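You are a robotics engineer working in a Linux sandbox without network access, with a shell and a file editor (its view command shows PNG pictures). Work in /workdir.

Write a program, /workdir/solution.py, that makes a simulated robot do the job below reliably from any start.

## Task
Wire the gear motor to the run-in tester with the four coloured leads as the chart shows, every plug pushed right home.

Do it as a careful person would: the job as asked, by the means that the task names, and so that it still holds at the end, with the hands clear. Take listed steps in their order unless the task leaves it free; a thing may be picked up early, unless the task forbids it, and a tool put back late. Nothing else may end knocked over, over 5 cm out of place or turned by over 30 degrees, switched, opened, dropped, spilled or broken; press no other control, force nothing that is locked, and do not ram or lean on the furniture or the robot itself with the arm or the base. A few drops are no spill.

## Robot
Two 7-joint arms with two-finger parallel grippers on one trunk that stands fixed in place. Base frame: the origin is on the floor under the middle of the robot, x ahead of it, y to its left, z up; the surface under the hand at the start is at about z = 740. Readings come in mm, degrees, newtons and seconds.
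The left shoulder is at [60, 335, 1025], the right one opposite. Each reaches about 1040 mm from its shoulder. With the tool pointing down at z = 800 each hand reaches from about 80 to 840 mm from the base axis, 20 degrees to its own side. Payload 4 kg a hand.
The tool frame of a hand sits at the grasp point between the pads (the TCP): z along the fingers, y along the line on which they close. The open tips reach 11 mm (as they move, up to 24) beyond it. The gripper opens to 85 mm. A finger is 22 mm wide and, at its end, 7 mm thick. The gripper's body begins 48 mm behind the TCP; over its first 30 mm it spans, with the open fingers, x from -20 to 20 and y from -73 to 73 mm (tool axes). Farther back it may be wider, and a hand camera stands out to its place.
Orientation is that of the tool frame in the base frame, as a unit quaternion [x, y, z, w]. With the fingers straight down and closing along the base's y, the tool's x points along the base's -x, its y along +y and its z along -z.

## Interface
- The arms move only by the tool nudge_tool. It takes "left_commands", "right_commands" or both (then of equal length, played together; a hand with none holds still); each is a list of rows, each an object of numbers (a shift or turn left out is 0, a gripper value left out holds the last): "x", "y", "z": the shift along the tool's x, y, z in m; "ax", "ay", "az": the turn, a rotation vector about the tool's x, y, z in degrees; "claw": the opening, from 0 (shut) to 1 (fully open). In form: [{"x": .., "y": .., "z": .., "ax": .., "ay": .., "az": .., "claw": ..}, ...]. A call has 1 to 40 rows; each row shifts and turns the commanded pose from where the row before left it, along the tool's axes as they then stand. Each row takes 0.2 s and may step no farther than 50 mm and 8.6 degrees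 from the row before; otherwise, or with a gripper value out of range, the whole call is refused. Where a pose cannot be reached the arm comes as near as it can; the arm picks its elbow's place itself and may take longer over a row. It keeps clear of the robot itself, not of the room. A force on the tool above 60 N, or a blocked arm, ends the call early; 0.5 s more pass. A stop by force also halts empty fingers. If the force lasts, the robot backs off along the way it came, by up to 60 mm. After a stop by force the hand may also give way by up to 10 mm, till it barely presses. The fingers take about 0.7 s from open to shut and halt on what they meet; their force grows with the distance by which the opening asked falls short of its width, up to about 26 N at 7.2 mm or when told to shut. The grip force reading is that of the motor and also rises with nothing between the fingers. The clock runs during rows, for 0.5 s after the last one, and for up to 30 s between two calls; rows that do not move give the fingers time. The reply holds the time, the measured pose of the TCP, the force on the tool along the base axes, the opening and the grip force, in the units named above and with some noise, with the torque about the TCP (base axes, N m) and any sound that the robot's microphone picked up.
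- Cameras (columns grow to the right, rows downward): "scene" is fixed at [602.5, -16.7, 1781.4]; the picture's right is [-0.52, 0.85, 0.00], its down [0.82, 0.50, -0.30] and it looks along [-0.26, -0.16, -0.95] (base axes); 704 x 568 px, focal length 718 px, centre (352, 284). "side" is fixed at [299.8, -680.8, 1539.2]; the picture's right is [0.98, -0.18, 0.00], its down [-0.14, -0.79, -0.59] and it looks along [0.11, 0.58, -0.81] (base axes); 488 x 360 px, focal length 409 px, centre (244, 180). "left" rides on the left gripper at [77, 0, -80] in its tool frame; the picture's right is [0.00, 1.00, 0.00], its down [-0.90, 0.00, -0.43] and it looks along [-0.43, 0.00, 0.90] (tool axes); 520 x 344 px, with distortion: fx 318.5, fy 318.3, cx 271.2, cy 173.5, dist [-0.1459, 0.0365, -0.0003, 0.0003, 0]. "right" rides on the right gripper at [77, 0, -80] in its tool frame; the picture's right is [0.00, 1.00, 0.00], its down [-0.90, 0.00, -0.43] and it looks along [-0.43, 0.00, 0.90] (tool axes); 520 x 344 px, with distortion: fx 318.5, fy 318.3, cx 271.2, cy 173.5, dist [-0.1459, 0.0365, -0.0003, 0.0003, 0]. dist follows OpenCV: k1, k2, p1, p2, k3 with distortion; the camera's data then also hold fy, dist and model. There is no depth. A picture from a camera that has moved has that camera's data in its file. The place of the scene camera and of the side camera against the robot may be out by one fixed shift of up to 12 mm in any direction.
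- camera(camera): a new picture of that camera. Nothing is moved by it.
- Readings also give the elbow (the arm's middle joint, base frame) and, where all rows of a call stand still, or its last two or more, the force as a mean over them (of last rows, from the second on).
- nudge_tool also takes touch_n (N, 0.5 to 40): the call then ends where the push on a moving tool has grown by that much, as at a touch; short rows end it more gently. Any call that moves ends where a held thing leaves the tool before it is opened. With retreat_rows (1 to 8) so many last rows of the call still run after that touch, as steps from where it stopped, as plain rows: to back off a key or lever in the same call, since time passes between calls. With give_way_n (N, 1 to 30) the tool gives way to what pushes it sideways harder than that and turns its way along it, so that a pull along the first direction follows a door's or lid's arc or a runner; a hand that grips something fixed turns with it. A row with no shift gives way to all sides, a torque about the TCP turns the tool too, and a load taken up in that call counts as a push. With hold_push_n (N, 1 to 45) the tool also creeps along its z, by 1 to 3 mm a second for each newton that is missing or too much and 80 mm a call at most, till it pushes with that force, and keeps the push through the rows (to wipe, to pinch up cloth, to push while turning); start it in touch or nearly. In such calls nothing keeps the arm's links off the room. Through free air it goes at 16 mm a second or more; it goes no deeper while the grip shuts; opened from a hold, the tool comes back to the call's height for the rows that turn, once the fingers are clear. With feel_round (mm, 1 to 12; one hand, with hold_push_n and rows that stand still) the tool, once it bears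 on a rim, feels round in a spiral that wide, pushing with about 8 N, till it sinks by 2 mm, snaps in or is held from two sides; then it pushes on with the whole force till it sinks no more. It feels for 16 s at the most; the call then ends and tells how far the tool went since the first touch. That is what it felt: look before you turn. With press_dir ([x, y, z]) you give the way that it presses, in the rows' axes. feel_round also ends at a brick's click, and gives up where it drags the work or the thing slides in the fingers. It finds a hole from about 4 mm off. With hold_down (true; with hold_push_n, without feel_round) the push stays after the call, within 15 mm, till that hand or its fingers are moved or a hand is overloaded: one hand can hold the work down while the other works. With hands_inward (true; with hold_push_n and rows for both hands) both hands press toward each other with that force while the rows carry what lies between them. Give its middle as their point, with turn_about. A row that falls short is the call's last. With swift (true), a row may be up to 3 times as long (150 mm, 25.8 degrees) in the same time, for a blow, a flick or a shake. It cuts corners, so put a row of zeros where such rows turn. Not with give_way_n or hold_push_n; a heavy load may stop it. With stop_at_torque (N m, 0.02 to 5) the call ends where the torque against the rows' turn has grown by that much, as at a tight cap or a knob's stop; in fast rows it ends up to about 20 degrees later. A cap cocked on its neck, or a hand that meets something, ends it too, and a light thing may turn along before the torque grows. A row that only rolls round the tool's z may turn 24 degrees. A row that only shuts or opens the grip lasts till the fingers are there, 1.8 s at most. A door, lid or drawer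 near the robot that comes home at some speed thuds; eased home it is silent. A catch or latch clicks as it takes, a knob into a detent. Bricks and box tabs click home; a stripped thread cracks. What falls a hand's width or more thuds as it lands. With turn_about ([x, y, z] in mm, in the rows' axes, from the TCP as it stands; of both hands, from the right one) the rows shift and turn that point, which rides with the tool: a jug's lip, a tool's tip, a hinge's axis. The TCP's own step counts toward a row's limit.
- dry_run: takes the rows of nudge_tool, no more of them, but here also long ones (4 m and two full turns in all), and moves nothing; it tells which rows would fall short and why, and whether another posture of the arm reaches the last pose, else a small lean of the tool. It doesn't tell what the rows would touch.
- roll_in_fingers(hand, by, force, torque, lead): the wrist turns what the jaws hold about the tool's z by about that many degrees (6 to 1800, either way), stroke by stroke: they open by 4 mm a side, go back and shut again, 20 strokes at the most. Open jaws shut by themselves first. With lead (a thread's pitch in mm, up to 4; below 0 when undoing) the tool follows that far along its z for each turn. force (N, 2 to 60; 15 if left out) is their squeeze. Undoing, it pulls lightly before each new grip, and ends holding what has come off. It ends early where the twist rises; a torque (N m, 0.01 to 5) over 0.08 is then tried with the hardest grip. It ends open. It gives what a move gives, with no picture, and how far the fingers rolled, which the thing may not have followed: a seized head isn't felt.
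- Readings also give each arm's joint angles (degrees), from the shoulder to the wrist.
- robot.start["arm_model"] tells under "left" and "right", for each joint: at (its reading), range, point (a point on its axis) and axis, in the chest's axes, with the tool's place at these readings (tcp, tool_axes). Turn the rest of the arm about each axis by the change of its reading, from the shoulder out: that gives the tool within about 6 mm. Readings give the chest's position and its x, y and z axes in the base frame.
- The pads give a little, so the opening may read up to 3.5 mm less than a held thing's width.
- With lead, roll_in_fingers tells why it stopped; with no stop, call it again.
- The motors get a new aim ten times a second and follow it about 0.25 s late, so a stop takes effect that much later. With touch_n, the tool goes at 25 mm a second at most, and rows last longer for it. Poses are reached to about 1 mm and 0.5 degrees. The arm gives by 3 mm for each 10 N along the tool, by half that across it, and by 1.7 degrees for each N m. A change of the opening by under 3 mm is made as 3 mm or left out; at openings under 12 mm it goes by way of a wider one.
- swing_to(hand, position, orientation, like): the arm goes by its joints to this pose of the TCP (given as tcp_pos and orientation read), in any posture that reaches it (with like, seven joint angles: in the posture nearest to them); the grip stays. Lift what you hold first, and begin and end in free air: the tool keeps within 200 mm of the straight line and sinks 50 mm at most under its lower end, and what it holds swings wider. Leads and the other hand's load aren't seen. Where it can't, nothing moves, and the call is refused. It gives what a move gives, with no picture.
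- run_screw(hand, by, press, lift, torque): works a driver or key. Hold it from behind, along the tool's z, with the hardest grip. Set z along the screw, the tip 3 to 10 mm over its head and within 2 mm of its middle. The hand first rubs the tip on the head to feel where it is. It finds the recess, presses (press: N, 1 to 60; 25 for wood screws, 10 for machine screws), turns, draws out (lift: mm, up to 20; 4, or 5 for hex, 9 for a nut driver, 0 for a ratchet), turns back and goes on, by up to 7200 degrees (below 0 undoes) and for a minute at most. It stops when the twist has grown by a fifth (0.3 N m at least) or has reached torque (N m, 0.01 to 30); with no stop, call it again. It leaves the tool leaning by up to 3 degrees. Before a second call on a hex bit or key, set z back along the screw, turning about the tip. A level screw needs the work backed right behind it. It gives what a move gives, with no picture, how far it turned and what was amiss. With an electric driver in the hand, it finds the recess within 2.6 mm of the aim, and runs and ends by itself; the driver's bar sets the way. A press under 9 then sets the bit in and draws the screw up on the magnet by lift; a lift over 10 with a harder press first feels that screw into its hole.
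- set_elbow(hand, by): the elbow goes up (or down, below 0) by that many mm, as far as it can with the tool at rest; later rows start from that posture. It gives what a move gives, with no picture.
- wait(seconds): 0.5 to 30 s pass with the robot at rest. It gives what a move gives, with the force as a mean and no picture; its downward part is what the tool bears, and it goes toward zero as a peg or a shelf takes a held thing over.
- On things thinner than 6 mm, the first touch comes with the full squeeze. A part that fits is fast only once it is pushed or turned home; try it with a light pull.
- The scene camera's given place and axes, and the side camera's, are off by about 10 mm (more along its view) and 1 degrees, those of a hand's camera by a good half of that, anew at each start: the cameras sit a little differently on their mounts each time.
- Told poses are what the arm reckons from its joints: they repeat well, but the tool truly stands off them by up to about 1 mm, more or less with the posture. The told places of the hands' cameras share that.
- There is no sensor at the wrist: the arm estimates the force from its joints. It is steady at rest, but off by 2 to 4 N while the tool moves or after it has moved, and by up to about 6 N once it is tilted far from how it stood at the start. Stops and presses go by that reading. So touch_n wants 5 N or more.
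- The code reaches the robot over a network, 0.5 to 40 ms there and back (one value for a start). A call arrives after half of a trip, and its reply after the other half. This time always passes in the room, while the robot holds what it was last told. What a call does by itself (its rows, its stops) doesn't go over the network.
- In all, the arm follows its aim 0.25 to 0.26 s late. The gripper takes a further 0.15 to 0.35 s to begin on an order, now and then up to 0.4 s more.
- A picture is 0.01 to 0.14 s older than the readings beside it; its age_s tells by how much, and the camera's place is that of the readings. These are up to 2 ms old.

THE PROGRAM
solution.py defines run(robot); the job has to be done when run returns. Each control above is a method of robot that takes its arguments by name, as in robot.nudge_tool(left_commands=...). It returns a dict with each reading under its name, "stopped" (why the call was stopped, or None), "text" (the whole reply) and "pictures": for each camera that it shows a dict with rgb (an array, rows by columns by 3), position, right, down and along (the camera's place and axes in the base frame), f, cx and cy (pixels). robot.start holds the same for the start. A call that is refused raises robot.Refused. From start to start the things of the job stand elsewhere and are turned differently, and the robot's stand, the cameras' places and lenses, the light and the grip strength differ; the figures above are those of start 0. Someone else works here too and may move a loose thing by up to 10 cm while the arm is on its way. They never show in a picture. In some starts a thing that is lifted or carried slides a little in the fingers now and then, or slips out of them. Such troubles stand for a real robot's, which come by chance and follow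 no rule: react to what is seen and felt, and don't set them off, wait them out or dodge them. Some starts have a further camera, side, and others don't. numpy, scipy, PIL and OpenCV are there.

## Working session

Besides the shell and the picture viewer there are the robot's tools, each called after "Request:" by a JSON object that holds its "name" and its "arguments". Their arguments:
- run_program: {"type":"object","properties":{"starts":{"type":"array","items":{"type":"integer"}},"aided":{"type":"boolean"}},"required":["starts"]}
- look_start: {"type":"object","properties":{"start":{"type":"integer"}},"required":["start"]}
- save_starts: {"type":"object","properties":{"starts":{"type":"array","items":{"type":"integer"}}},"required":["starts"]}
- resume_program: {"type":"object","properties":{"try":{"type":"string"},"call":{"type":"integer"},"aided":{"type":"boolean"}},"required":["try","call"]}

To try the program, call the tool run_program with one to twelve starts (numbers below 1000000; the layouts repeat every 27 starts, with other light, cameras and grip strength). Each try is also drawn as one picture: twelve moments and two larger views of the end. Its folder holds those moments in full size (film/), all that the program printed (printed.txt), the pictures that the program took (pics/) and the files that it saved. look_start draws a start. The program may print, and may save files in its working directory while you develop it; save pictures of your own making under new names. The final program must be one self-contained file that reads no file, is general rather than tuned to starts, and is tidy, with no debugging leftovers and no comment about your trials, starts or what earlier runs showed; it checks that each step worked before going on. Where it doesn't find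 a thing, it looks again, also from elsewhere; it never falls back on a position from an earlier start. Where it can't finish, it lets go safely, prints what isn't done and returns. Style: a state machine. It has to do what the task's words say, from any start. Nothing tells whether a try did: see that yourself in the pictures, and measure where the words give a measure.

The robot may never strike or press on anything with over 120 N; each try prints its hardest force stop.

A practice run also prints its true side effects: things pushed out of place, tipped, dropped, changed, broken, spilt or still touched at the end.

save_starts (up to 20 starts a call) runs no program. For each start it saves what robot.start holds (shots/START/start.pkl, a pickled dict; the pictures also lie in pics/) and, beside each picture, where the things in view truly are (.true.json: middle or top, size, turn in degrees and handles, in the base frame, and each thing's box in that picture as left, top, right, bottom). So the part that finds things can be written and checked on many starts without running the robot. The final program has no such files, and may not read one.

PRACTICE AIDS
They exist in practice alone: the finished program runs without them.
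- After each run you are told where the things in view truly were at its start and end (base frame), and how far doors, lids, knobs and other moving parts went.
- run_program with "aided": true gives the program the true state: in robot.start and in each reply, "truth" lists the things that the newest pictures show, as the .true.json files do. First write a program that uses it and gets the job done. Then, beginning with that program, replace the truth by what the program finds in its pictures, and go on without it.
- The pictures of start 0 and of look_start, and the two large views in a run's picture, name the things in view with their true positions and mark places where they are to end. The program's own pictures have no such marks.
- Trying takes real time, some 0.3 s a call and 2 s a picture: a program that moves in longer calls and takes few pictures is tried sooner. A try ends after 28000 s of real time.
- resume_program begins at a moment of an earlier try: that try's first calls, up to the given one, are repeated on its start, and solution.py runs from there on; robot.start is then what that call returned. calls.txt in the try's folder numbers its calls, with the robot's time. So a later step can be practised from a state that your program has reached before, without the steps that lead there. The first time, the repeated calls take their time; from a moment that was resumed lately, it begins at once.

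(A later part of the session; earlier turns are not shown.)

View /workdir/tmp/a.png

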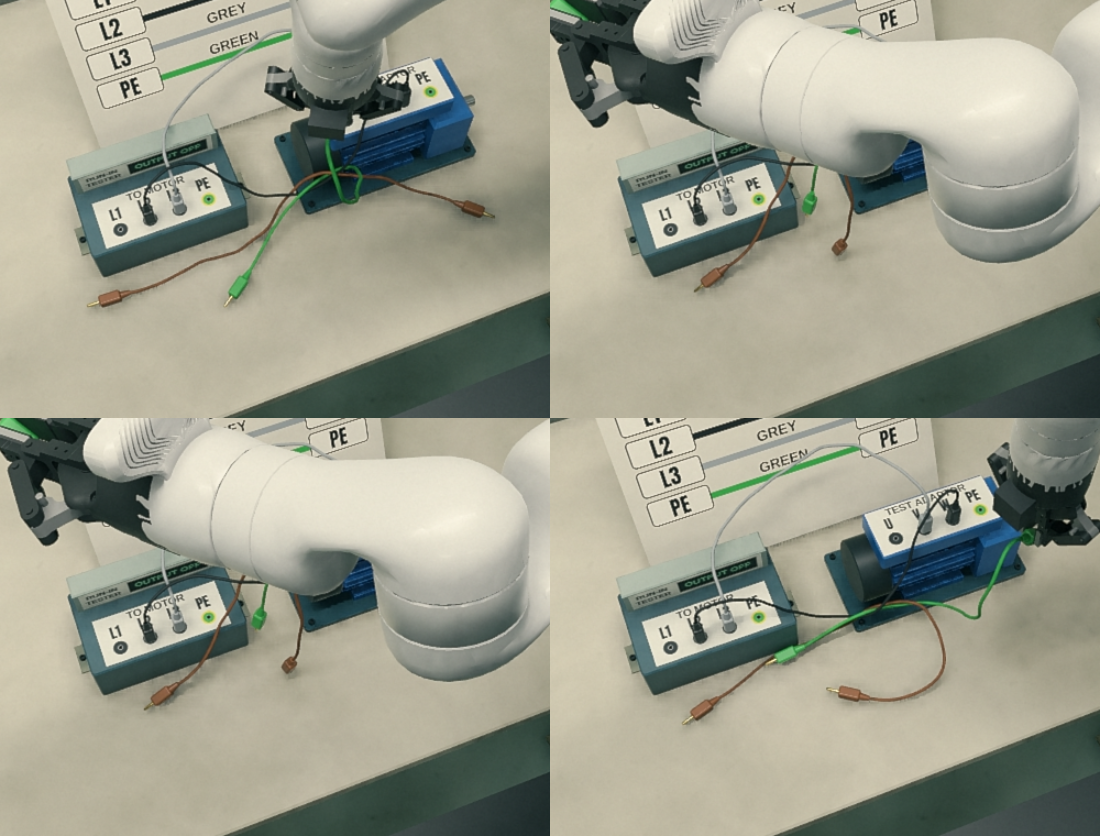

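```bash
cd /workdir && ls && wc -l src/*.py && cat src/10_head.py src/60_rig.py src/70_plan.py
```

```text
crop.py
data.py
dbg.py
dbg_collect.py
dbg_flip.py
ed.py
exp1.py
exp1b.py
exp2.py
exp3.py
exp4.py
fit2.py
fit_ik.py
hang1.py
ikm.py
kin.py
lib.py
mk.sh
mont.py
mont2.py
pics
pics.py
rs.py
runs
shots
solution.py
src
start0
t1.py
t2.py
t3.py
t4.py
t5.py
t6.py
t7.py
t8.py
t_black.py
t_black2.py
t_cam.py
t_chart.py
t_far.py
t_hang.py
t_leads.py
t_plan.py
t_seat.py
t_truth.py
t_yaw.py
tmp
vis.py
  130 src/10_head.py
   60 src/20_view.py
   74 src/30_sockets.py
   44 src/35_bench.py
   47 src/40_colour.py
   76 src/42_chart.py
  162 src/45_leads.py
   99 src/50_grip.py
   28 src/55_seating.py
  142 src/60_rig.py
  107 src/70_plan.py
  415 src/80_job.py
 1384 total
"""Wire the gear motor to the run-in tester with the four leads, as the chart shows."""
import collections
import itertools
from dataclasses import dataclass

import cv2
import numpy as np
from scipy import ndimage
from scipy.optimize import least_squares, minimize
from scipy.sparse import coo_matrix
from scipy.sparse.csgraph import dijkstra
from scipy.spatial import cKDTree
from scipy.spatial.transform import Rotation

# Lengths are in mm, angles in degrees, forces in N.
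UP = np.array([0.0, 0.0, 1.0])
TABLE_Z = 740.0

SOCKET_PITCH = 38.0
SOCKET_RADIUS = 8.5
PANEL_HEIGHT = {'tester': 69.5, 'motor': 128.0}
# The boxes that each unit and the plugs in it fill: ahead of, left of and above the bench under its sockets.
UNIT_BOXES = {'tester': [(-24, 97, -100, 100, 0, 70), (60, 97, -100, 100, 0, 112), (20, 52, -122, 122, 0, 6),
                         (-7, 7, -64, 64, 70, 150)],
              'motor': [(-49, 80, -127, 126, 0, 7), (-37, 68, -60, 118, 0, 108), (-37, 68, -124, -55, 0, 107),
                        (-19, 49, -84, 84, 0, 128), (5, 27, -164, -120, 40, 70), (-7, 7, -64, 64, 128, 208)]}

COLOURS = ('brown', 'black', 'grey', 'green')
# Places along a plug, from its middle toward the pin's tip.
PLUG_HALF, BODY_FRONT, BODY_REAR = 28.0, 12.0, -14.0
PIN_TIP = 26.0
PIN_LENGTH, PIN_ENTERED = 16.0, 4.5
OVERPUSH = 9.5
BODY_EDGE = (11.5, 6.0)
PLUG_RADIUS, CABLE_RADIUS, PIN_RADIUS = 7.0, 2.25, 2.0

CAMERA_IN_TOOL = np.array([77.0, 0.0, -80.0])
CAMERA_AXES_IN_TOOL = np.array([[0, 1, 0], [-0.9026, 0, -0.4305], [-0.4305, 0, 0.9026]]).T
FULL_OPENING = 85.0
FINGER_TIP = 24.0
# A plug is taken with the hand laid back, so that the camera sees the pin while it goes into its socket.
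PICK_TILT = 55.0
FINGER_HALF_WIDTH = 11.0
GRIP_ALONG = -5.5
# The fingers go down nearly to the bench, or stay above a cable that lies beside the plug.
LOW_GRIP, HIGH_GRIP = 2.0, 5.5
GRIP_CENTRE = (-6.0, 2.5)
SHOULDER = np.array([60.0, 335.0, 1025.0])
WRIST_BEHIND_TOOL = 309.0
REACH = (255.0, 715.0)
TURNED_POSTURE = (-25, 20, -45, 80, -130, -30, -50)
REST_POSTURE = (-84, 28, -88, 95, -151, -84, -7)
# Turn to the hand's own side, tilt and distance of each look at a row of sockets.
CALIBRATION_VIEWS = ((0, 0, 240), (0, -30, 180), (45, -25, 170), (90, 0, 205), (70, 25, 200), (0, 15, 180), (-30, -10, 170))
# Place to the left of the middle and distance of each look at the chart.
CHART_VIEWS = ((20, 420), (-70, 400), (130, 400), (-20, 330), (70, 330))
# Where the cameras stand to look over the leads: ahead of, left of and above the middle of the bench.
SURVEY_VIEWS = ((-145, 0, 340), (-190, 60, 380), (-100, -60, 380))
CLOSE_LOOK, WIDE_LOOK = 190, 280
PICK_OPENING, RELEASE_OPENING = 27.0, 24.0
# The shutting jaws square up a plug that lies askew by this much.
PICK_YAWS = (0, 8, -8, 16, -16, 24, -24, 32, -32)
# So much of another lead may lie across a lead and still slide off when that is lifted.
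LIGHT_BURDEN = 70
# The way of a hand that hangs a lead over a spot and lays it out again: ahead, aside, up, turn outward, tilt.
HANGING_PATH = ((60, 200, 300, 150, 15), (45, -35, 575, 215, 70), (45, 20, 510, 205, 65), (45, 160, 430, 170, 45),
                (15, 350, 290, 110, 10))
# The number of troubles after which the job is given up.
PATIENCE = 30


def unit(vector):
    vector = np.asarray(vector, float)
    return vector / np.linalg.norm(vector, axis=-1, keepdims=True)


def heading(azimuth):
    return np.array([np.cos(np.radians(azimuth)), np.sin(np.radians(azimuth)), 0.0])


def azimuth_of(direction, near=0.0):
    return near + (np.degrees(np.arctan2(direction[1], direction[0])) - near + 180) % 360 - 180


def angle_between(axes, other_axes):
    return np.degrees(Rotation.from_matrix(axes.T @ other_axes).magnitude())


def level_grid(low, high, z, step):
    x, y = np.meshgrid(np.arange(low[0], high[0], step), np.arange(low[1], high[1], step), indexing='ij')
    return np.stack([x, y, np.full_like(x, z)], -1)


@dataclass
class Pose:
    """A tool pose with the jaws level: the camera's side faces the azimuth, the fingers swing to it by the tilt."""
    point: np.ndarray
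    azimuth: float
    tilt: float

    @property
    def axes(self):
        out, tilt = heading(self.azimuth), np.radians(self.tilt)
        x = out * np.cos(tilt) + UP * np.sin(tilt)
        z = out * np.sin(tilt) - UP * np.cos(tilt)
        return np.array([x, np.cross(z, x), z]).T

    @staticmethod
    def placing(tool_point, place, azimuth, tilt):
        """The pose that brings a point of the tool to a place."""
        turned = Pose(np.zeros(3), azimuth, tilt)
        return turned.shifted(place - turned.axes @ tool_point)

    @staticmethod
    def looking(place, distance, azimuth, tilt):
        """The pose that shows a place in the part of the picture that the fingers leave free."""
        return Pose.placing(CAMERA_IN_TOOL + unit([-0.3, 0, 0.9]) * distance, np.asarray(place, float), azimuth, tilt)

    def shifted(self, shift):
        return Pose(self.point + shift, self.azimuth, self.tilt)

    def toward(self, other, share):
        return Pose(self.point + (other.point - self.point) * share,
                    self.azimuth + (other.azimuth - self.azimuth) * share,
                    self.tilt + (other.tilt - self.tilt) * share)

    def to_base(self, tool_points):
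        return self.point + np.asarray(tool_points, float) @ self.axes.T


# ---------------------------------------------------------------- arms

class Trouble(Exception):
    """A step did not work out; the hand is the one whose hold is to blame, if any."""

    def __init__(self, message, hand=None):
        super().__init__(message)
        self.hand = hand


class Hand:
    """One arm: what it was last told, its camera's mounting error, the unit it serves and the plug it holds."""

    def __init__(self, name, side):
        self.name, self.side = name, side
        self.pose = self.axes = None
        self.opening = FULL_OPENING
        self.mount = np.zeros(6)
        self.unit = self.grip = None

    def facing(self, outward):
        """The azimuth that turns the camera from the robot's trunk toward this hand's own side."""
        return 180.0 - self.side * outward

    @staticmethod
    def wrist(pose):
        return pose.to_base([0, 0, -WRIST_BEHIND_TOOL])

    def stretch(self, pose):
        return np.linalg.norm(self.wrist(pose) - SHOULDER * [1, self.side, 1])

    def reaches(self, pose):
        return REACH[0] < self.stretch(pose) < REACH[1]

    def over(self, place, height):
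        """The pose that holds the plug upright with the end of its pin at a height over a place."""
        return Pose.placing(self.grip.at(PLUG_HALF), place + UP * height, self.pose.azimuth, self.grip.upright_tilt)

    def depth_in(self, socket):
        return socket[2] - (self.pose.point + self.axes @ self.grip.at(PLUG_HALF))[2]


class Rig:
    """Moves and pictures, in terms of poses in the base frame."""

    def __init__(self, robot):
        self.robot = robot
        self.reply = robot.start
        self.hands = [Hand('left', 1), Hand('right', -1)]
        for hand in self.hands:
            self.adopt(hand)

    def reading(self, hand, name):
        return np.array(self.reply[f'{hand.name}_{name}'], float)

    def measured(self, hand):
        return self.reading(hand, 'tcp_pos'), Rotation.from_quat(self.reading(hand, 'orientation')).as_matrix()

    def holds_plug(self, hand):
        return hand.opening == 0 and abs(self.reading(hand, 'finger_gap') - 2 * PLUG_RADIUS) < 2.5

    def look(self, hand):
        return View(self.robot.camera(camera=hand.name)['pictures'][hand.name], self.reading(hand, 'tcp_pos'), hand.mount)

    def adopt(self, hand):
        """Take the measured pose as the one to go on from."""
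        point, hand.axes = self.measured(hand)
        azimuth = azimuth_of(np.cross(UP, hand.axes[:, 1]), hand.pose.azimuth if hand.pose else 180.0)
        hand.pose = Pose(point, azimuth, np.degrees(np.arctan2(hand.axes[2, 0], -hand.axes[2, 2])))

    def move(self, goals, step=40.0, opening=None, pause=0, **options):
        """Take hands straight to their goals; True if they got there."""
        count = 1
        for hand, goal in goals.items():
            turn = np.hypot(goal.azimuth - hand.pose.azimuth, goal.tilt - hand.pose.tilt)
            count = max(count, int(np.ceil(max(np.linalg.norm(goal.point - hand.pose.point) / step, turn / 7.5))))
        levelling = max(int((angle_between(hand.axes, hand.pose.axes) + 6.5) / 7.5) for hand in goals)
        shares = np.r_[np.zeros(levelling), np.arange(1, count + 1) / count, np.ones(pause)]
        starts = {hand: hand.pose for hand in goals}
        far = any(np.linalg.norm(hand.wrist(goal) - hand.wrist(hand.pose)) > 60 for hand, goal in goals.items())
        for first in range(0, len(shares), 40):
            commands = {}
            for hand, goal in goals.items():
                rows = [self.next_row(hand, starts[hand].toward(goal, share)) for share in shares[first:first + 40]]
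                commands[f'{hand.name}_commands'] = rows
                if opening is not None:
                    rows[0]['claw'] = opening / FULL_OPENING
            blocked = far and not self.make_room(commands)
            if not blocked:
                self.reply = self.robot.nudge_tool(**commands, **options)
            for hand in goals:
                self.adopt(hand)
                hand.opening = hand.opening if blocked or opening is None else opening
            if blocked or self.reply['stopped']:
                return False
        return all(np.linalg.norm(hand.pose.point - goal.point) < 10 and angle_between(hand.axes, goal.axes) < 3
                   for hand, goal in goals.items())

    def make_room(self, commands):
        """Shift the elbows until the rows are in reach; False if that can't be done."""
        for by in -50, -60, 150, 0:
            verdict = self.robot.dry_run(**commands)['text']
            short = [hand for hand in self.hands if f'{hand.name} hand would fall short' in verdict]
            if not short or not by:
                return not short
            for hand in short:
                self.reply = self.robot.set_elbow(hand=hand.name, by=by)

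    def go(self, goals, **options):
        if not self.move(goals, **options):
            raise Trouble(f"a move fell short ({self.reply['stopped'] or 'out of reach'})")

    def feel_round(self, hand):
        """Rub a pin round on the panel until it sinks into its hole."""
        self.reply = self.robot.nudge_tool(**{f'{hand.name}_commands': [{}] * 3}, feel_round=8, hold_push_n=11,
                                           press_dir=(hand.axes.T @ -UP).tolist())
        self.adopt(hand)

    def wait(self, seconds):
        self.reply = self.robot.wait(seconds=seconds)

    def set_jaws(self, hands, opening):
        self.reply = self.robot.nudge_tool(**{f'{hand.name}_commands': [{'claw': opening / FULL_OPENING}] for hand in hands})
        for hand in hands:
            hand.opening = opening

    @staticmethod
    def next_row(hand, pose):
        """The row that takes a hand on to a near pose."""
        shift = hand.axes.T @ (pose.point - hand.pose.point) / 1000
        turn = Rotation.from_matrix(hand.axes.T @ pose.axes).as_rotvec(degrees=True)
        turn *= 8.4 / max(np.linalg.norm(turn), 8.4)
        hand.pose, hand.axes = pose, hand.axes @ Rotation.from_rotvec(turn, degrees=True).as_matrix()
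        return dict(zip(('x', 'y', 'z', 'ax', 'ay', 'az'), map(float, [*shift, *turn])))

    def swing(self, hand, goal, like):
        self.reply = self.robot.swing_to(hand=hand.name, position=goal.point.tolist(), like=list(like),
                                         orientation=Rotation.from_matrix(goal.axes).as_quat().tolist())
        hand.pose = goal
        self.adopt(hand)


# ---------------------------------------------------------------- where the hands may go

def hand_shell():
    """Points on the outside of a nearly shut hand, its camera and its wrist, in the tool's frame."""
    blocks = [[(FINGER_TIP, -11, 11, 20), (-27, -20, 20, 45), (-70, -20, 20, 66), (-100, -38, 38, 45)],
              [(-72, 0, 97, 22), (-108, 0, 97, 22)], [(-85, -55, 0, 38), (-125, -55, 0, 38)]]
    points = []
    for sections in blocks:
        for first, second in zip(sections, sections[1:]):
            for z, low, high, half in np.linspace(first, second, 6):
                points += itertools.product(np.linspace(low, high, 3), (-half, 0, half), [z])
    for z, radius in np.linspace((-110, 52), (-WRIST_BEHIND_TOOL, 72), 12):
        points += [heading(azimuth) * radius + UP * z for azimuth in range(0, 360, 30)]
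    return np.array(points)


HAND_SHELL = hand_shell()


def clutter_of(leads):
    """Points of the cables and of the plug bodies of some leads."""
    nothing = [np.zeros((0, 3))]
    return (np.vstack([lead.line() for lead in leads] + nothing),
            np.vstack([plug.outline() for lead in leads for plug in lead.plugs] + nothing))


class Bench:
    """The two units on the bench, and what they leave to the hands."""

    def __init__(self, tester, motor):
        self.units = tester, motor
        self.middle = (tester.foot + motor.foot) / 2
        self.z = self.middle[2]

    def place(self, ahead, left, up):
        return self.middle + [ahead, left, up]

    def clearance(self, pose):
        points = pose.to_base(HAND_SHELL)
        return min(each.distance(points).min() for each in self.units)

    def above(self, pose):
        """A pose near by that is high over the strip of bench in front of the units."""
        x, y, z = pose.point
        return Pose(np.array([min(x, self.middle[0] - 110), y, np.clip(z, self.z + 240, self.z + 320)]), pose.azimuth, np.clip(pose.tilt, -5, 30))

    def pose_at(self, plug, azimuth, tilt, height):
        return Pose.placing(lowest_corner(tilt), np.r_[plug.at(GRIP_ALONG)[:2], self.z + height], azimuth, tilt)

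    def grasp(self, hand, plug, clutter, tilt=PICK_TILT, flip=0.0, leeway=50.0):
        """The pose in which a hand can take a plug without meeting a unit or catching another lead, or None."""
        cables, bodies = clutter
        for yaw in PICK_YAWS:
            jaws = plug.turned(yaw)
            height = HIGH_GRIP if jaws.covers(cables, -19, 4, 23.5).any() else LOW_GRIP
            pose = self.pose_at(jaws, azimuth_of(heading(jaws.azimuth + flip), hand.facing(90)), tilt, height)
            if (abs(pose.azimuth - hand.facing(90)) <= leeway and hand.reaches(pose) and self.clearance(pose) > 4
                    and not jaws.covers(bodies, -22, 5, 22).any()):
                return pose
        return None

    def upright_grasp(self, hand, plug, clutter):
        """A pose in which a hand can take a plug that lies awkwardly, only to move it; or None."""
        poses = (self.grasp(hand, plug, clutter, tilt, flip, 90.0) for tilt in (1, -15, 20, -30) for flip in (0, 180))
        return next(filter(None, poses), None)

    def close_look(self, plug, azimuth, nearest):
        poses = (Pose.looking(plug.middle, distance, azimuth, 30) for distance in itertools.count(nearest, 15))
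        return next(pose for pose in poses if self.clearance(pose) > 8 or pose.point[2] > self.z + 200)

    def free_spot(self, hand, lefts, clutter):
        """Where on the strip in front of the units a hand could best take a plug, at one of some places along it."""
        cables, bodies = (cKDTree(points) for points in clutter)

        def merit(plug):
            line = plug.at(np.arange(-60.0, 61, 10))
            return (min(cables.query(line)[0].min(), 35) + 2 * min(bodies.query(line)[0].min(), 50)
                    - 0.2 * abs(plug.middle[0] - self.middle[0] + 135))

        spots = [Plug(np.array([self.middle[0] - ahead, y, self.z + PLUG_RADIUS]), hand.facing(90))
                 for ahead in range(120, 201, 10) for y in lefts]
        return max(spots, key=merit)


def seated_pose(socket, azimuth):
    """The pose of a hand that holds a plug which is home in a socket."""
    return Pose.placing(NOMINAL_GRIP.at(BODY_FRONT), socket, azimuth, NOMINAL_GRIP.upright_tilt)


def withdrawn(pose):
    """A pose drawn back from a standing plug."""
    return pose.shifted(UP * 25 + heading(pose.azimuth) * 35)


def plugging_azimuths(sockets):
    """The least turned azimuths for both hands at their sockets that keep the wrists in reach and apart."""
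    def cost(choice):
        wrists, total = [], 0.0
        for (hand, socket), azimuth in zip(sockets.items(), choice):
            pose = seated_pose(socket, azimuth)
            wrists.append(hand.wrist(pose))
            total += abs(azimuth - 180) + 3 * max(0, REACH[0] + 25 - hand.stretch(pose))
        return total + 3 * max(0, 215 - np.linalg.norm(wrists[0] - wrists[1]))

    return dict(zip(sockets, min(itertools.product(np.arange(140.0, 221, 5), repeat=2), key=cost)))
```

```bash
cd /workdir && cat src/80_job.py
```

```text
# ---------------------------------------------------------------- the job

class Job:
    """A state machine: each state is a method that returns the next one."""

    def __init__(self, robot):
        self.rig = Rig(robot)
        self.hands = self.left, self.right = self.rig.hands
        self.bench = self.top = self.wiring = None
        self.leads, self.wired = {}, {}
        self.colour = self.first = self.near = self.far = None
        self.failures, self.pushes = collections.Counter(), collections.Counter()
        self.patience = PATIENCE
        self.trouble = self.troubled_state = None

    # ---- getting to know the bench

    def turn_wrists(self):
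        """Take the posture in which the wrists can turn through all the poses of the job."""
        poses = {hand: Pose(np.array([710.0, hand.side * 330 + 50, 1250]), 192, -60) for hand in self.hands}
        self.rig.go(poses)
        for hand in self.hands:
            self.rig.swing(hand, poses[hand], TURNED_POSTURE)
        return self.find_units

    def find_units(self):
        rows = {}
        for x, y in (500, -75), (420, -155), (580, 5), (420, 5), (580, -155):
            self.rig.go({hand: Pose.looking([x, y + hand.side * 170, TABLE_Z + 100], 330, 180, -5) for hand in self.hands}, pause=1)
            for hand in self.hands:
                for row in find_socket_rows(self.rig.look(hand)):
                    rows.setdefault(self.left if row[0, 2] < TABLE_Z + 98 else self.right, row)
            if len(rows) == 2:
                break
        else:
            raise Trouble('the tester or the motor does not show')
        aside = {hand: Pose(np.array([380, rows[hand][:, 1].mean() + hand.side * 220, TABLE_Z + 310]), 180, 0) for hand in self.hands}
        self.rig.go(aside)
        for hand, kind in zip(self.hands, ('tester', 'motor')):
            hand.unit = self.measure_unit(hand, kind, rows[hand])
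            self.rig.go({hand: aside[hand]})
        self.bench = Bench(self.left.unit, self.right.unit)
        return self.read_chart

    def measure_unit(self, hand, kind, rough_row):
        """Look at a row of sockets from all round, which gives its place and the camera's mounting error."""
        middle, sightings = rough_row.mean(0), []
        for outward, tilt, distance in CALIBRATION_VIEWS:
            pose = Pose.looking(middle, distance + 12 * (self.failures[self.find_units] % 4), hand.facing(outward), tilt)
            if not (hand.reaches(pose) and self.rig.move({hand: pose}, pause=1)):
                continue
            view = self.rig.look(hand)
            for row in find_socket_rows(view):
                sockets = [measure_socket(view, place) for place in row]
                if np.linalg.norm(row.mean(0) - middle) < 50 and all(socket is not None for socket in sockets):
                    sightings.append((view, view.project(np.array(sockets))))
        if len(sightings) < 4:
            raise Trouble(f'the sockets of the {kind} show in too few pictures')
        row, hand.mount, misfit = calibrate(sightings, rough_row)
        if misfit > 1.0:
            raise Trouble(f'the pictures of the {kind} do not agree')
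        return Unit(kind, row, socket_labels(sightings[0][0], row))

    def read_chart(self):
        """Match the names on the chart, which stands behind the units, with those at the sockets."""
        sheet = self.bench.place(240, 0, 150)
        for left, distance in CHART_VIEWS:
            hand = self.left if left > 0 else self.right
            self.rig.go({hand: Pose.looking(sheet + [0, left, 0], distance, 180, -42)}, pause=1)
            self.wiring = read_wiring(self.rig.look(hand), sheet, [each.labels for each in self.bench.units])
            self.rest([hand])
            if self.wiring:
                return self.survey
        raise Trouble('the chart is not legible')

    def survey(self):
        """Find the leads that are still to be wired; after a trouble, from other places."""
        self.rest(self.hands)
        if len(self.wired) == len(COLOURS):
            return self.inspect_all
        ahead, aside, up = SURVEY_VIEWS[self.failures[self.choose] % len(SURVEY_VIEWS)]
        shots = []
        for spots in (330, -110), (110, -330):
            self.rig.go({hand: Pose.placing(CAMERA_IN_TOOL, self.bench.place(ahead, left + aside, up), 180, 13)
                         for hand, left in zip(self.hands, spots)}, pause=1)
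            shots += [(self.rig.look(hand), hand.opening) for hand in self.hands]
        self.top = TopView(shots, self.bench.units, self.bench.place(-290, -560, 0), self.bench.place(60, 560, 0), self.bench.z + 5)
        found = (self.top.lead(colour) for colour in COLOURS if colour not in self.wired)
        self.leads = {lead.colour: lead for lead in found if lead}
        return self.choose

    def choose(self):
        """Settle on the lead, the plug and the hand to begin with: whichever disturbs the other leads least."""
        options = []
        for colour, lead in self.leads.items():
            clutter = clutter_of(self.others(colour))
            burden = max([self.top.burden(lead, other) for other in self.others(colour)], default=0)
            for hand, near in itertools.product(self.hands, lead.plugs):
                far = next((plug for plug in lead.plugs if plug is not near), None)
                if not (far and burden <= LIGHT_BURDEN and hand.side * (near.middle - far.middle)[1] > 380
                        and self.bench.grasp(self.partner(hand), far, clutter)):
                    far = None
                cost = burden + 250 * self.failures[colour, hand] + 5 * near.covers(clutter[0], -40, 30, 23).any()
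                if self.bench.grasp(hand, near, clutter):
                    options.append((cost + (0 if far else 100), self.take_first, colour, hand, near, far))
                elif self.bench.upright_grasp(hand, near, clutter):
                    options.append((cost + 700 - 0.1 * hand.side * near.middle[1], self.shift_plug, colour, hand, near, None))
        if not options:
            raise Trouble('no plug shows that a hand could take')
        _, state, self.colour, self.first, self.near, self.far = min(options, key=lambda option: option[0])
        self.rest([self.partner(self.first)])
        return state

    # ---- taking up a lead

    def shift_plug(self):
        """Move a plug that lies awkwardly to where it can be taken properly."""
        hand, clutter = self.first, clutter_of(self.others(self.colour))
        self.failures[self.colour, hand] += 1
        pose = self.bench.upright_grasp(hand, self.near, clutter)
        self.rig.go({hand: self.bench.above(pose)})
        self.rig.go({hand: Pose(np.r_[pose.point[:2], hand.pose.point[2]], pose.azimuth, pose.tilt)}, opening=PICK_OPENING)
        self.shut_on_plug(hand, pose)
        self.rig.go({hand: pose.shifted(UP * 30)}, step=15)
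        taker = self.left if heading(self.near.azimuth)[1] > 0 else self.right
        spot = self.bench.free_spot(taker, self.near.middle[1] - taker.side * np.array([0, 20, 40]), clutter)
        turn = azimuth_of(heading(spot.azimuth), self.near.azimuth) - self.near.azimuth
        self.set_down(hand, self.bench.pose_at(spot, pose.azimuth + turn, pose.tilt, HIGH_GRIP))
        return self.survey

    def take_first(self):
        self.take_plug(self.first, self.near)
        return self.take_second if self.far else self.draw_out

    def draw_out(self):
        """Lift the lead by one plug until it hangs free, then lay the other plug where it can be taken."""
        hand, second = self.first, self.partner(self.first)
        self.far = self.bench.free_spot(second, hand.side * np.array([-60, -30, 0]), clutter_of(self.others(self.colour)))
        foot = self.far.middle - UP * PLUG_RADIUS - [0, hand.side * 30, 0]
        self.rig.go({hand: self.bench.above(hand.pose)}, step=25)
        for ahead, aside, up, outward, tilt in HANGING_PATH:
            self.rig.go({hand: Pose(foot + [ahead, hand.side * aside, up], hand.facing(outward), tilt)}, step=25, pause=2)
        return self.take_second

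    def take_second(self):
        self.hold_aside(self.first, self.far, 465)
        self.take_plug(self.partner(self.first), self.far)
        return self.carry

    # ---- plugging it in

    def carry(self):
        self.pushes[self.colour] = 0
        self.approach(self.sockets(self.colour))
        self.rig.go({hand: hand.over(socket, 25) for hand, socket in self.sockets(self.colour).items()}, step=25, pause=1)
        return self.find_holes

    def find_holes(self):
        for hand, socket in self.sockets(self.colour).items():
            self.find_hole(hand, socket)
        return self.push_home

    def push_home(self):
        """The arm is springy, so aiming beyond the seat gives a firm push; it is eased again before letting go."""
        beyond = OVERPUSH + 3 * self.pushes[self.colour]
        self.pushes[self.colour] += 1
        for hand, socket in self.sockets(self.colour).items():
            aim = hand.pose.shifted(-UP * (np.clip(PIN_LENGTH - hand.depth_in(socket), 0, 12) + beyond))
            self.rig.move({hand: aim}, step=2, pause=2)
            depth, sprung = hand.depth_in(socket), (hand.pose.point - aim.point)[2]
            if not self.rig.reply['stopped']:
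                self.rig.move({hand: hand.pose.shifted(UP * max(sprung - 1, 0))}, step=3)
            if depth < PIN_LENGTH - 4:
                raise Trouble(f'the {self.colour} plug does not go home', hand)
        self.release(self.hands)
        return self.inspect

    def inspect(self):
        views = {hand: self.rig.look(hand) for hand in self.hands}
        return self.survey if self.is_finished(self.colour, views) else self.take_again

    def inspect_all(self):
        """Come back with free hands and see that every plug is still home."""
        middles = {hand: hand.unit.middle for hand in self.hands}
        self.approach(middles, RELEASE_OPENING)
        self.rig.go({hand: withdrawn(seated_pose(middle + UP * 10, hand.pose.azimuth)) for hand, middle in middles.items()}, pause=1)
        views = {hand: self.rig.look(hand) for hand in self.hands}
        self.colour = next((colour for colour in COLOURS if not self.is_finished(colour, views)), None)
        return self.take_again if self.colour else self.finish

    def take_again(self):
        """Take hold of the standing plugs of a lead that isn't home, to push once more or to begin anew."""
        del self.wired[self.colour]
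        self.approach(self.sockets(self.colour), RELEASE_OPENING)
        for hand, socket in self.sockets(self.colour).items():
            pose = seated_pose(socket + UP * 3, hand.pose.azimuth)
            self.rig.go({hand: withdrawn(pose)})
            self.rig.go({hand: pose}, step=5, pause=1, touch_n=12)
            self.rig.set_jaws([hand], 0)
            hand.grip = NOMINAL_GRIP
        if not all(map(self.rig.holds_plug, self.hands)):
            raise Trouble(f'a {self.colour} plug is out of its socket')
        return self.push_home

    # ---- troubles and the end

    def recover(self, state, trouble):
        """The state to go on with after a trouble."""
        print('Trouble:', trouble)
        self.trouble, self.troubled_state = trouble, state
        self.failures.update([state, self.colour, (self.colour, self.first)])
        self.patience -= 1
        if state == self.finish and self.failures[state] > 2:
            return self.let_go
        if state == self.finish or self.patience <= 0:
            return self.finish
        return self.regroup if self.wiring else state

    def regroup(self):
        """Free the hands that have no proper hold and go on with what is left."""
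        holders = self.holders()
        blamed, attempt = self.trouble.hand, self.failures[self.colour] % 3
        if len(holders) == 1 and blamed not in holders and self.troubled_state == self.take_second and attempt == 1:
            return self.take_second
        self.lift(holders)
        if len(holders) == 2:
            loose = blamed or self.hands[attempt % 2]
            self.first, self.far = self.partner(loose), self.put_down(loose)
            return self.take_second
        if holders and blamed not in holders and attempt:
            self.first = holders[0]
            return self.draw_out
        if holders:
            self.put_down(holders[0])
        return self.survey

    def finish(self):
        """Lay down whatever is still held and take the hands clear."""
        if self.bench:
            holders = self.holders()
            self.lift(holders)
            for hand in holders:
                self.put_down(hand)
            self.rest(self.hands)
        return self.report

    def let_go(self):
        self.rig.set_jaws(self.hands, FULL_OPENING)
        return self.report

    def report(self):
        undone = [colour for colour in COLOURS if not self.wired.get(colour)]
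        if undone:
            print(f"Not done: these leads were not seen to be home at both ends: {', '.join(undone)}.")
        else:
            print('All four leads are wired as the chart shows.')

    # ---- steps that the states are made of

    def partner(self, hand):
        return self.left if hand is self.right else self.right

    def others(self, colour):
        return [lead for lead in self.leads.values() if lead.colour != colour]

    def sockets(self, colour):
        return {hand: hand.unit.sockets[number] for hand, number in zip(self.hands, self.wiring[colour])}

    def rest(self, hands, opening=FULL_OPENING):
        """Put hands aside, with the elbows where the joints have most room."""
        poses = {hand: Pose(np.array([380.0, hand.side * 480, TABLE_Z + 320]), 180, 0) for hand in hands}
        self.rig.move({hand: self.bench.above(hand.pose) for hand in hands})
        self.rig.move(poses, opening=opening)
        for hand in hands:
            if np.abs(self.rig.reading(hand, 'joint angles') - REST_POSTURE).max() > 12:
                self.rig.swing(hand, poses[hand], REST_POSTURE)
            if hand.opening != opening:
                self.rig.set_jaws([hand], opening)

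    def look_at(self, hand, plug, distance):
        """The bench round a plug, as the hand sees it on its way to take that plug."""
        planned = self.bench.grasp(hand, plug, clutter_of([]))
        pose = self.bench.close_look(plug, planned.azimuth if planned else hand.facing(90), distance)
        self.rig.go({hand: pose.shifted(UP * max(self.bench.z + 220 - pose.point[2], 0))}, opening=PICK_OPENING)
        self.rig.go({hand: pose}, pause=1)
        return TopView([(self.rig.look(hand), hand.opening)], self.bench.units,
                       plug.middle - 0.75 * distance, plug.middle + 0.75 * distance, self.bench.z + PLUG_RADIUS)

    def sight_plug(self, hand, expected):
        """A plug as it lies now, seen from close by, and the clutter round it."""
        aims = [(expected, CLOSE_LOOK)] + [(Plug(expected.at(along), expected.azimuth), WIDE_LOOK) for along in (-70, 50)]
        for _ in range(5):
            aim, distance = aims.pop(0)
            top = self.look_at(hand, aim, distance)
            plug = min(top.plugs(self.colour), key=lambda plug: np.linalg.norm(plug.middle - expected.middle), default=None)
            if plug and distance == CLOSE_LOOK and np.linalg.norm(plug.middle - aim.middle) < 30:
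                return plug, top.clutter(plug)
            if plug:
                aims = [(plug, CLOSE_LOOK)]
            if not aims:
                break
        raise Trouble(f'the {self.colour} plug is not where it lay')

    def take_plug(self, hand, expected):
        plug, clutter = self.sight_plug(hand, expected)
        pose = self.bench.grasp(hand, plug, clutter)
        if not pose:
            raise Trouble(f'the {self.colour} plug does not lie free')
        self.shut_on_plug(hand, pose)
        tip = plug.middle + heading(pose.azimuth) * PIN_TIP
        hand.grip = Grip((tip - hand.pose.point) @ hand.axes * [1, 0, 1], hand.pose.tilt)
        self.rig.go({hand: pose.shifted(UP * 50)}, step=20, pause=1)
        self.check_grip(hand)

    def shut_on_plug(self, hand, pose):
        self.rig.go({hand: pose.shifted(UP * 22)}, opening=PICK_OPENING, pause=1)
        self.rig.go({hand: pose}, step=4, pause=1, touch_n=9)
        self.rig.set_jaws([hand], 0)
        if not self.rig.holds_plug(hand):
            raise Trouble(f'the fingers missed the {self.colour} plug')

    def check_grip(self, hand):
        """See how the plug sits in the fingers."""
        view = self.rig.look(hand)
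        grip = measure_grip(view, hand.grip)
        if not (grip and grip.is_firm() and self.rig.holds_plug(hand)):
            raise Trouble(f'the {hand.name} hand has no proper hold of the {self.colour} plug', hand)
        hand.grip = grip
        return view

    def hold_aside(self, hand, far, span):
        """Hold one plug out of the other arm's way, with the cable slack."""
        place = np.array([min(hand.pose.point[0], self.bench.middle[0] - 110), far.middle[1] + hand.side * span, self.bench.z + 110])
        self.rig.go({hand: Pose(place, hand.facing(70), -10)}, step=30)

    def approach(self, places, opening=None):
        """Bring both hands high in front of places on their units."""
        self.rig.go({hand: Pose(np.r_[(places[hand] + heading(azimuth) * 105)[:2], self.bench.z + 230], azimuth, -10)
                     for hand, azimuth in plugging_azimuths(places).items()}, step=25, opening=opening)

    def find_hole(self, hand, place):
        """Lower the pin into its socket; if it lands beside the hole, feel for that."""
        for _ in range(3):
            view = self.check_grip(hand)
            socket = measure_socket(view, place)
            socket = place if socket is None else socket
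            self.rig.go({hand: hand.over(socket, 5)}, step=10, pause=2)
            self.rig.move({hand: hand.over(socket, -10)}, step=1.0, touch_n=11)
            landing = hand.depth_in(socket)
            if landing < PIN_ENTERED:
                self.rig.feel_round(hand)
            if hand.depth_in(socket) > max(PIN_ENTERED, min(landing + 3, 6)) and self.rig.holds_plug(hand):
                return
            hand.grip = hand.grip.landed(landing)
            self.rig.go({hand: hand.pose.shifted(UP * 8)}, step=4)
            self.rig.go({hand: hand.over(socket, 25)}, step=10, pause=1)
        raise Trouble(f'the {self.colour} pin does not find its socket', hand)

    def is_finished(self, colour, views):
        """Note whether both plugs of a lead are home; True also where more pushing would not help."""
        self.wired[colour] = all(is_home(views[hand], socket) for hand, socket in self.sockets(colour).items())
        return self.wired[colour] or self.pushes[colour] >= 3

    def set_down(self, hand, pose):
        self.rig.go({hand: pose.shifted(UP * 25)}, step=25)
        self.rig.move({hand: pose}, step=4, touch_n=7)
        self.release([hand])

    def release(self, hands):
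        """Open the fingers and draw them off whatever they were at."""
        self.rig.set_jaws(hands, RELEASE_OPENING)
        self.rig.move({hand: withdrawn(hand.pose) if hand.pose.point[2] > self.bench.z + 70 else hand.pose.shifted(UP * 25)
                       for hand in hands}, step=15, pause=1)

    def holders(self):
        """The hands that hold a plug, once the others are put aside."""
        self.rig.wait(1.0)
        holders = [hand for hand in self.hands if self.rig.holds_plug(hand)]
        for hand in self.hands:
            if hand not in holders and hand.opening < FULL_OPENING:
                self.release([hand])
                self.rest([hand])
        return holders

    def lift(self, holders):
        """Draw held plugs up, out of their sockets if they are in any, and bring them in front of the units."""
        for hand in holders:
            self.rig.move({hand: hand.pose.shifted(UP * 35)}, step=6)
        if holders:
            self.rig.move({hand: self.bench.above(hand.pose) for hand in holders}, step=25)

    def put_down(self, hand):
        """Lay a held plug on a free spot on the hand's own side; the plug as it then lies."""
        lefts = hand.side * np.clip(hand.side * self.bench.middle[1] + np.array([220, 260, 300]), 20, 400)
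        spot = self.bench.free_spot(hand, lefts, clutter_of(self.others(self.colour)))
        pose = self.bench.pose_at(spot, spot.azimuth, PICK_TILT, HIGH_GRIP)
        if self.rig.holds_plug(self.partner(hand)):
            self.hold_aside(self.partner(hand), spot, 400)
        elif not self.rig.move({hand: self.bench.above(pose)}, step=25):
            self.rest([hand], 0)
        self.rig.go({hand: self.bench.above(pose)}, step=25)
        self.set_down(hand, pose)
        return spot


def run(robot):
    job = Job(robot)
    state = job.turn_wrists
    while state:
        try:
            state = state()
        except Trouble as trouble:
            state = job.recover(state, trouble)
        except robot.Refused as refusal:
            state = job.recover(state, Trouble(f'the robot refused a call ({refusal})'))
```

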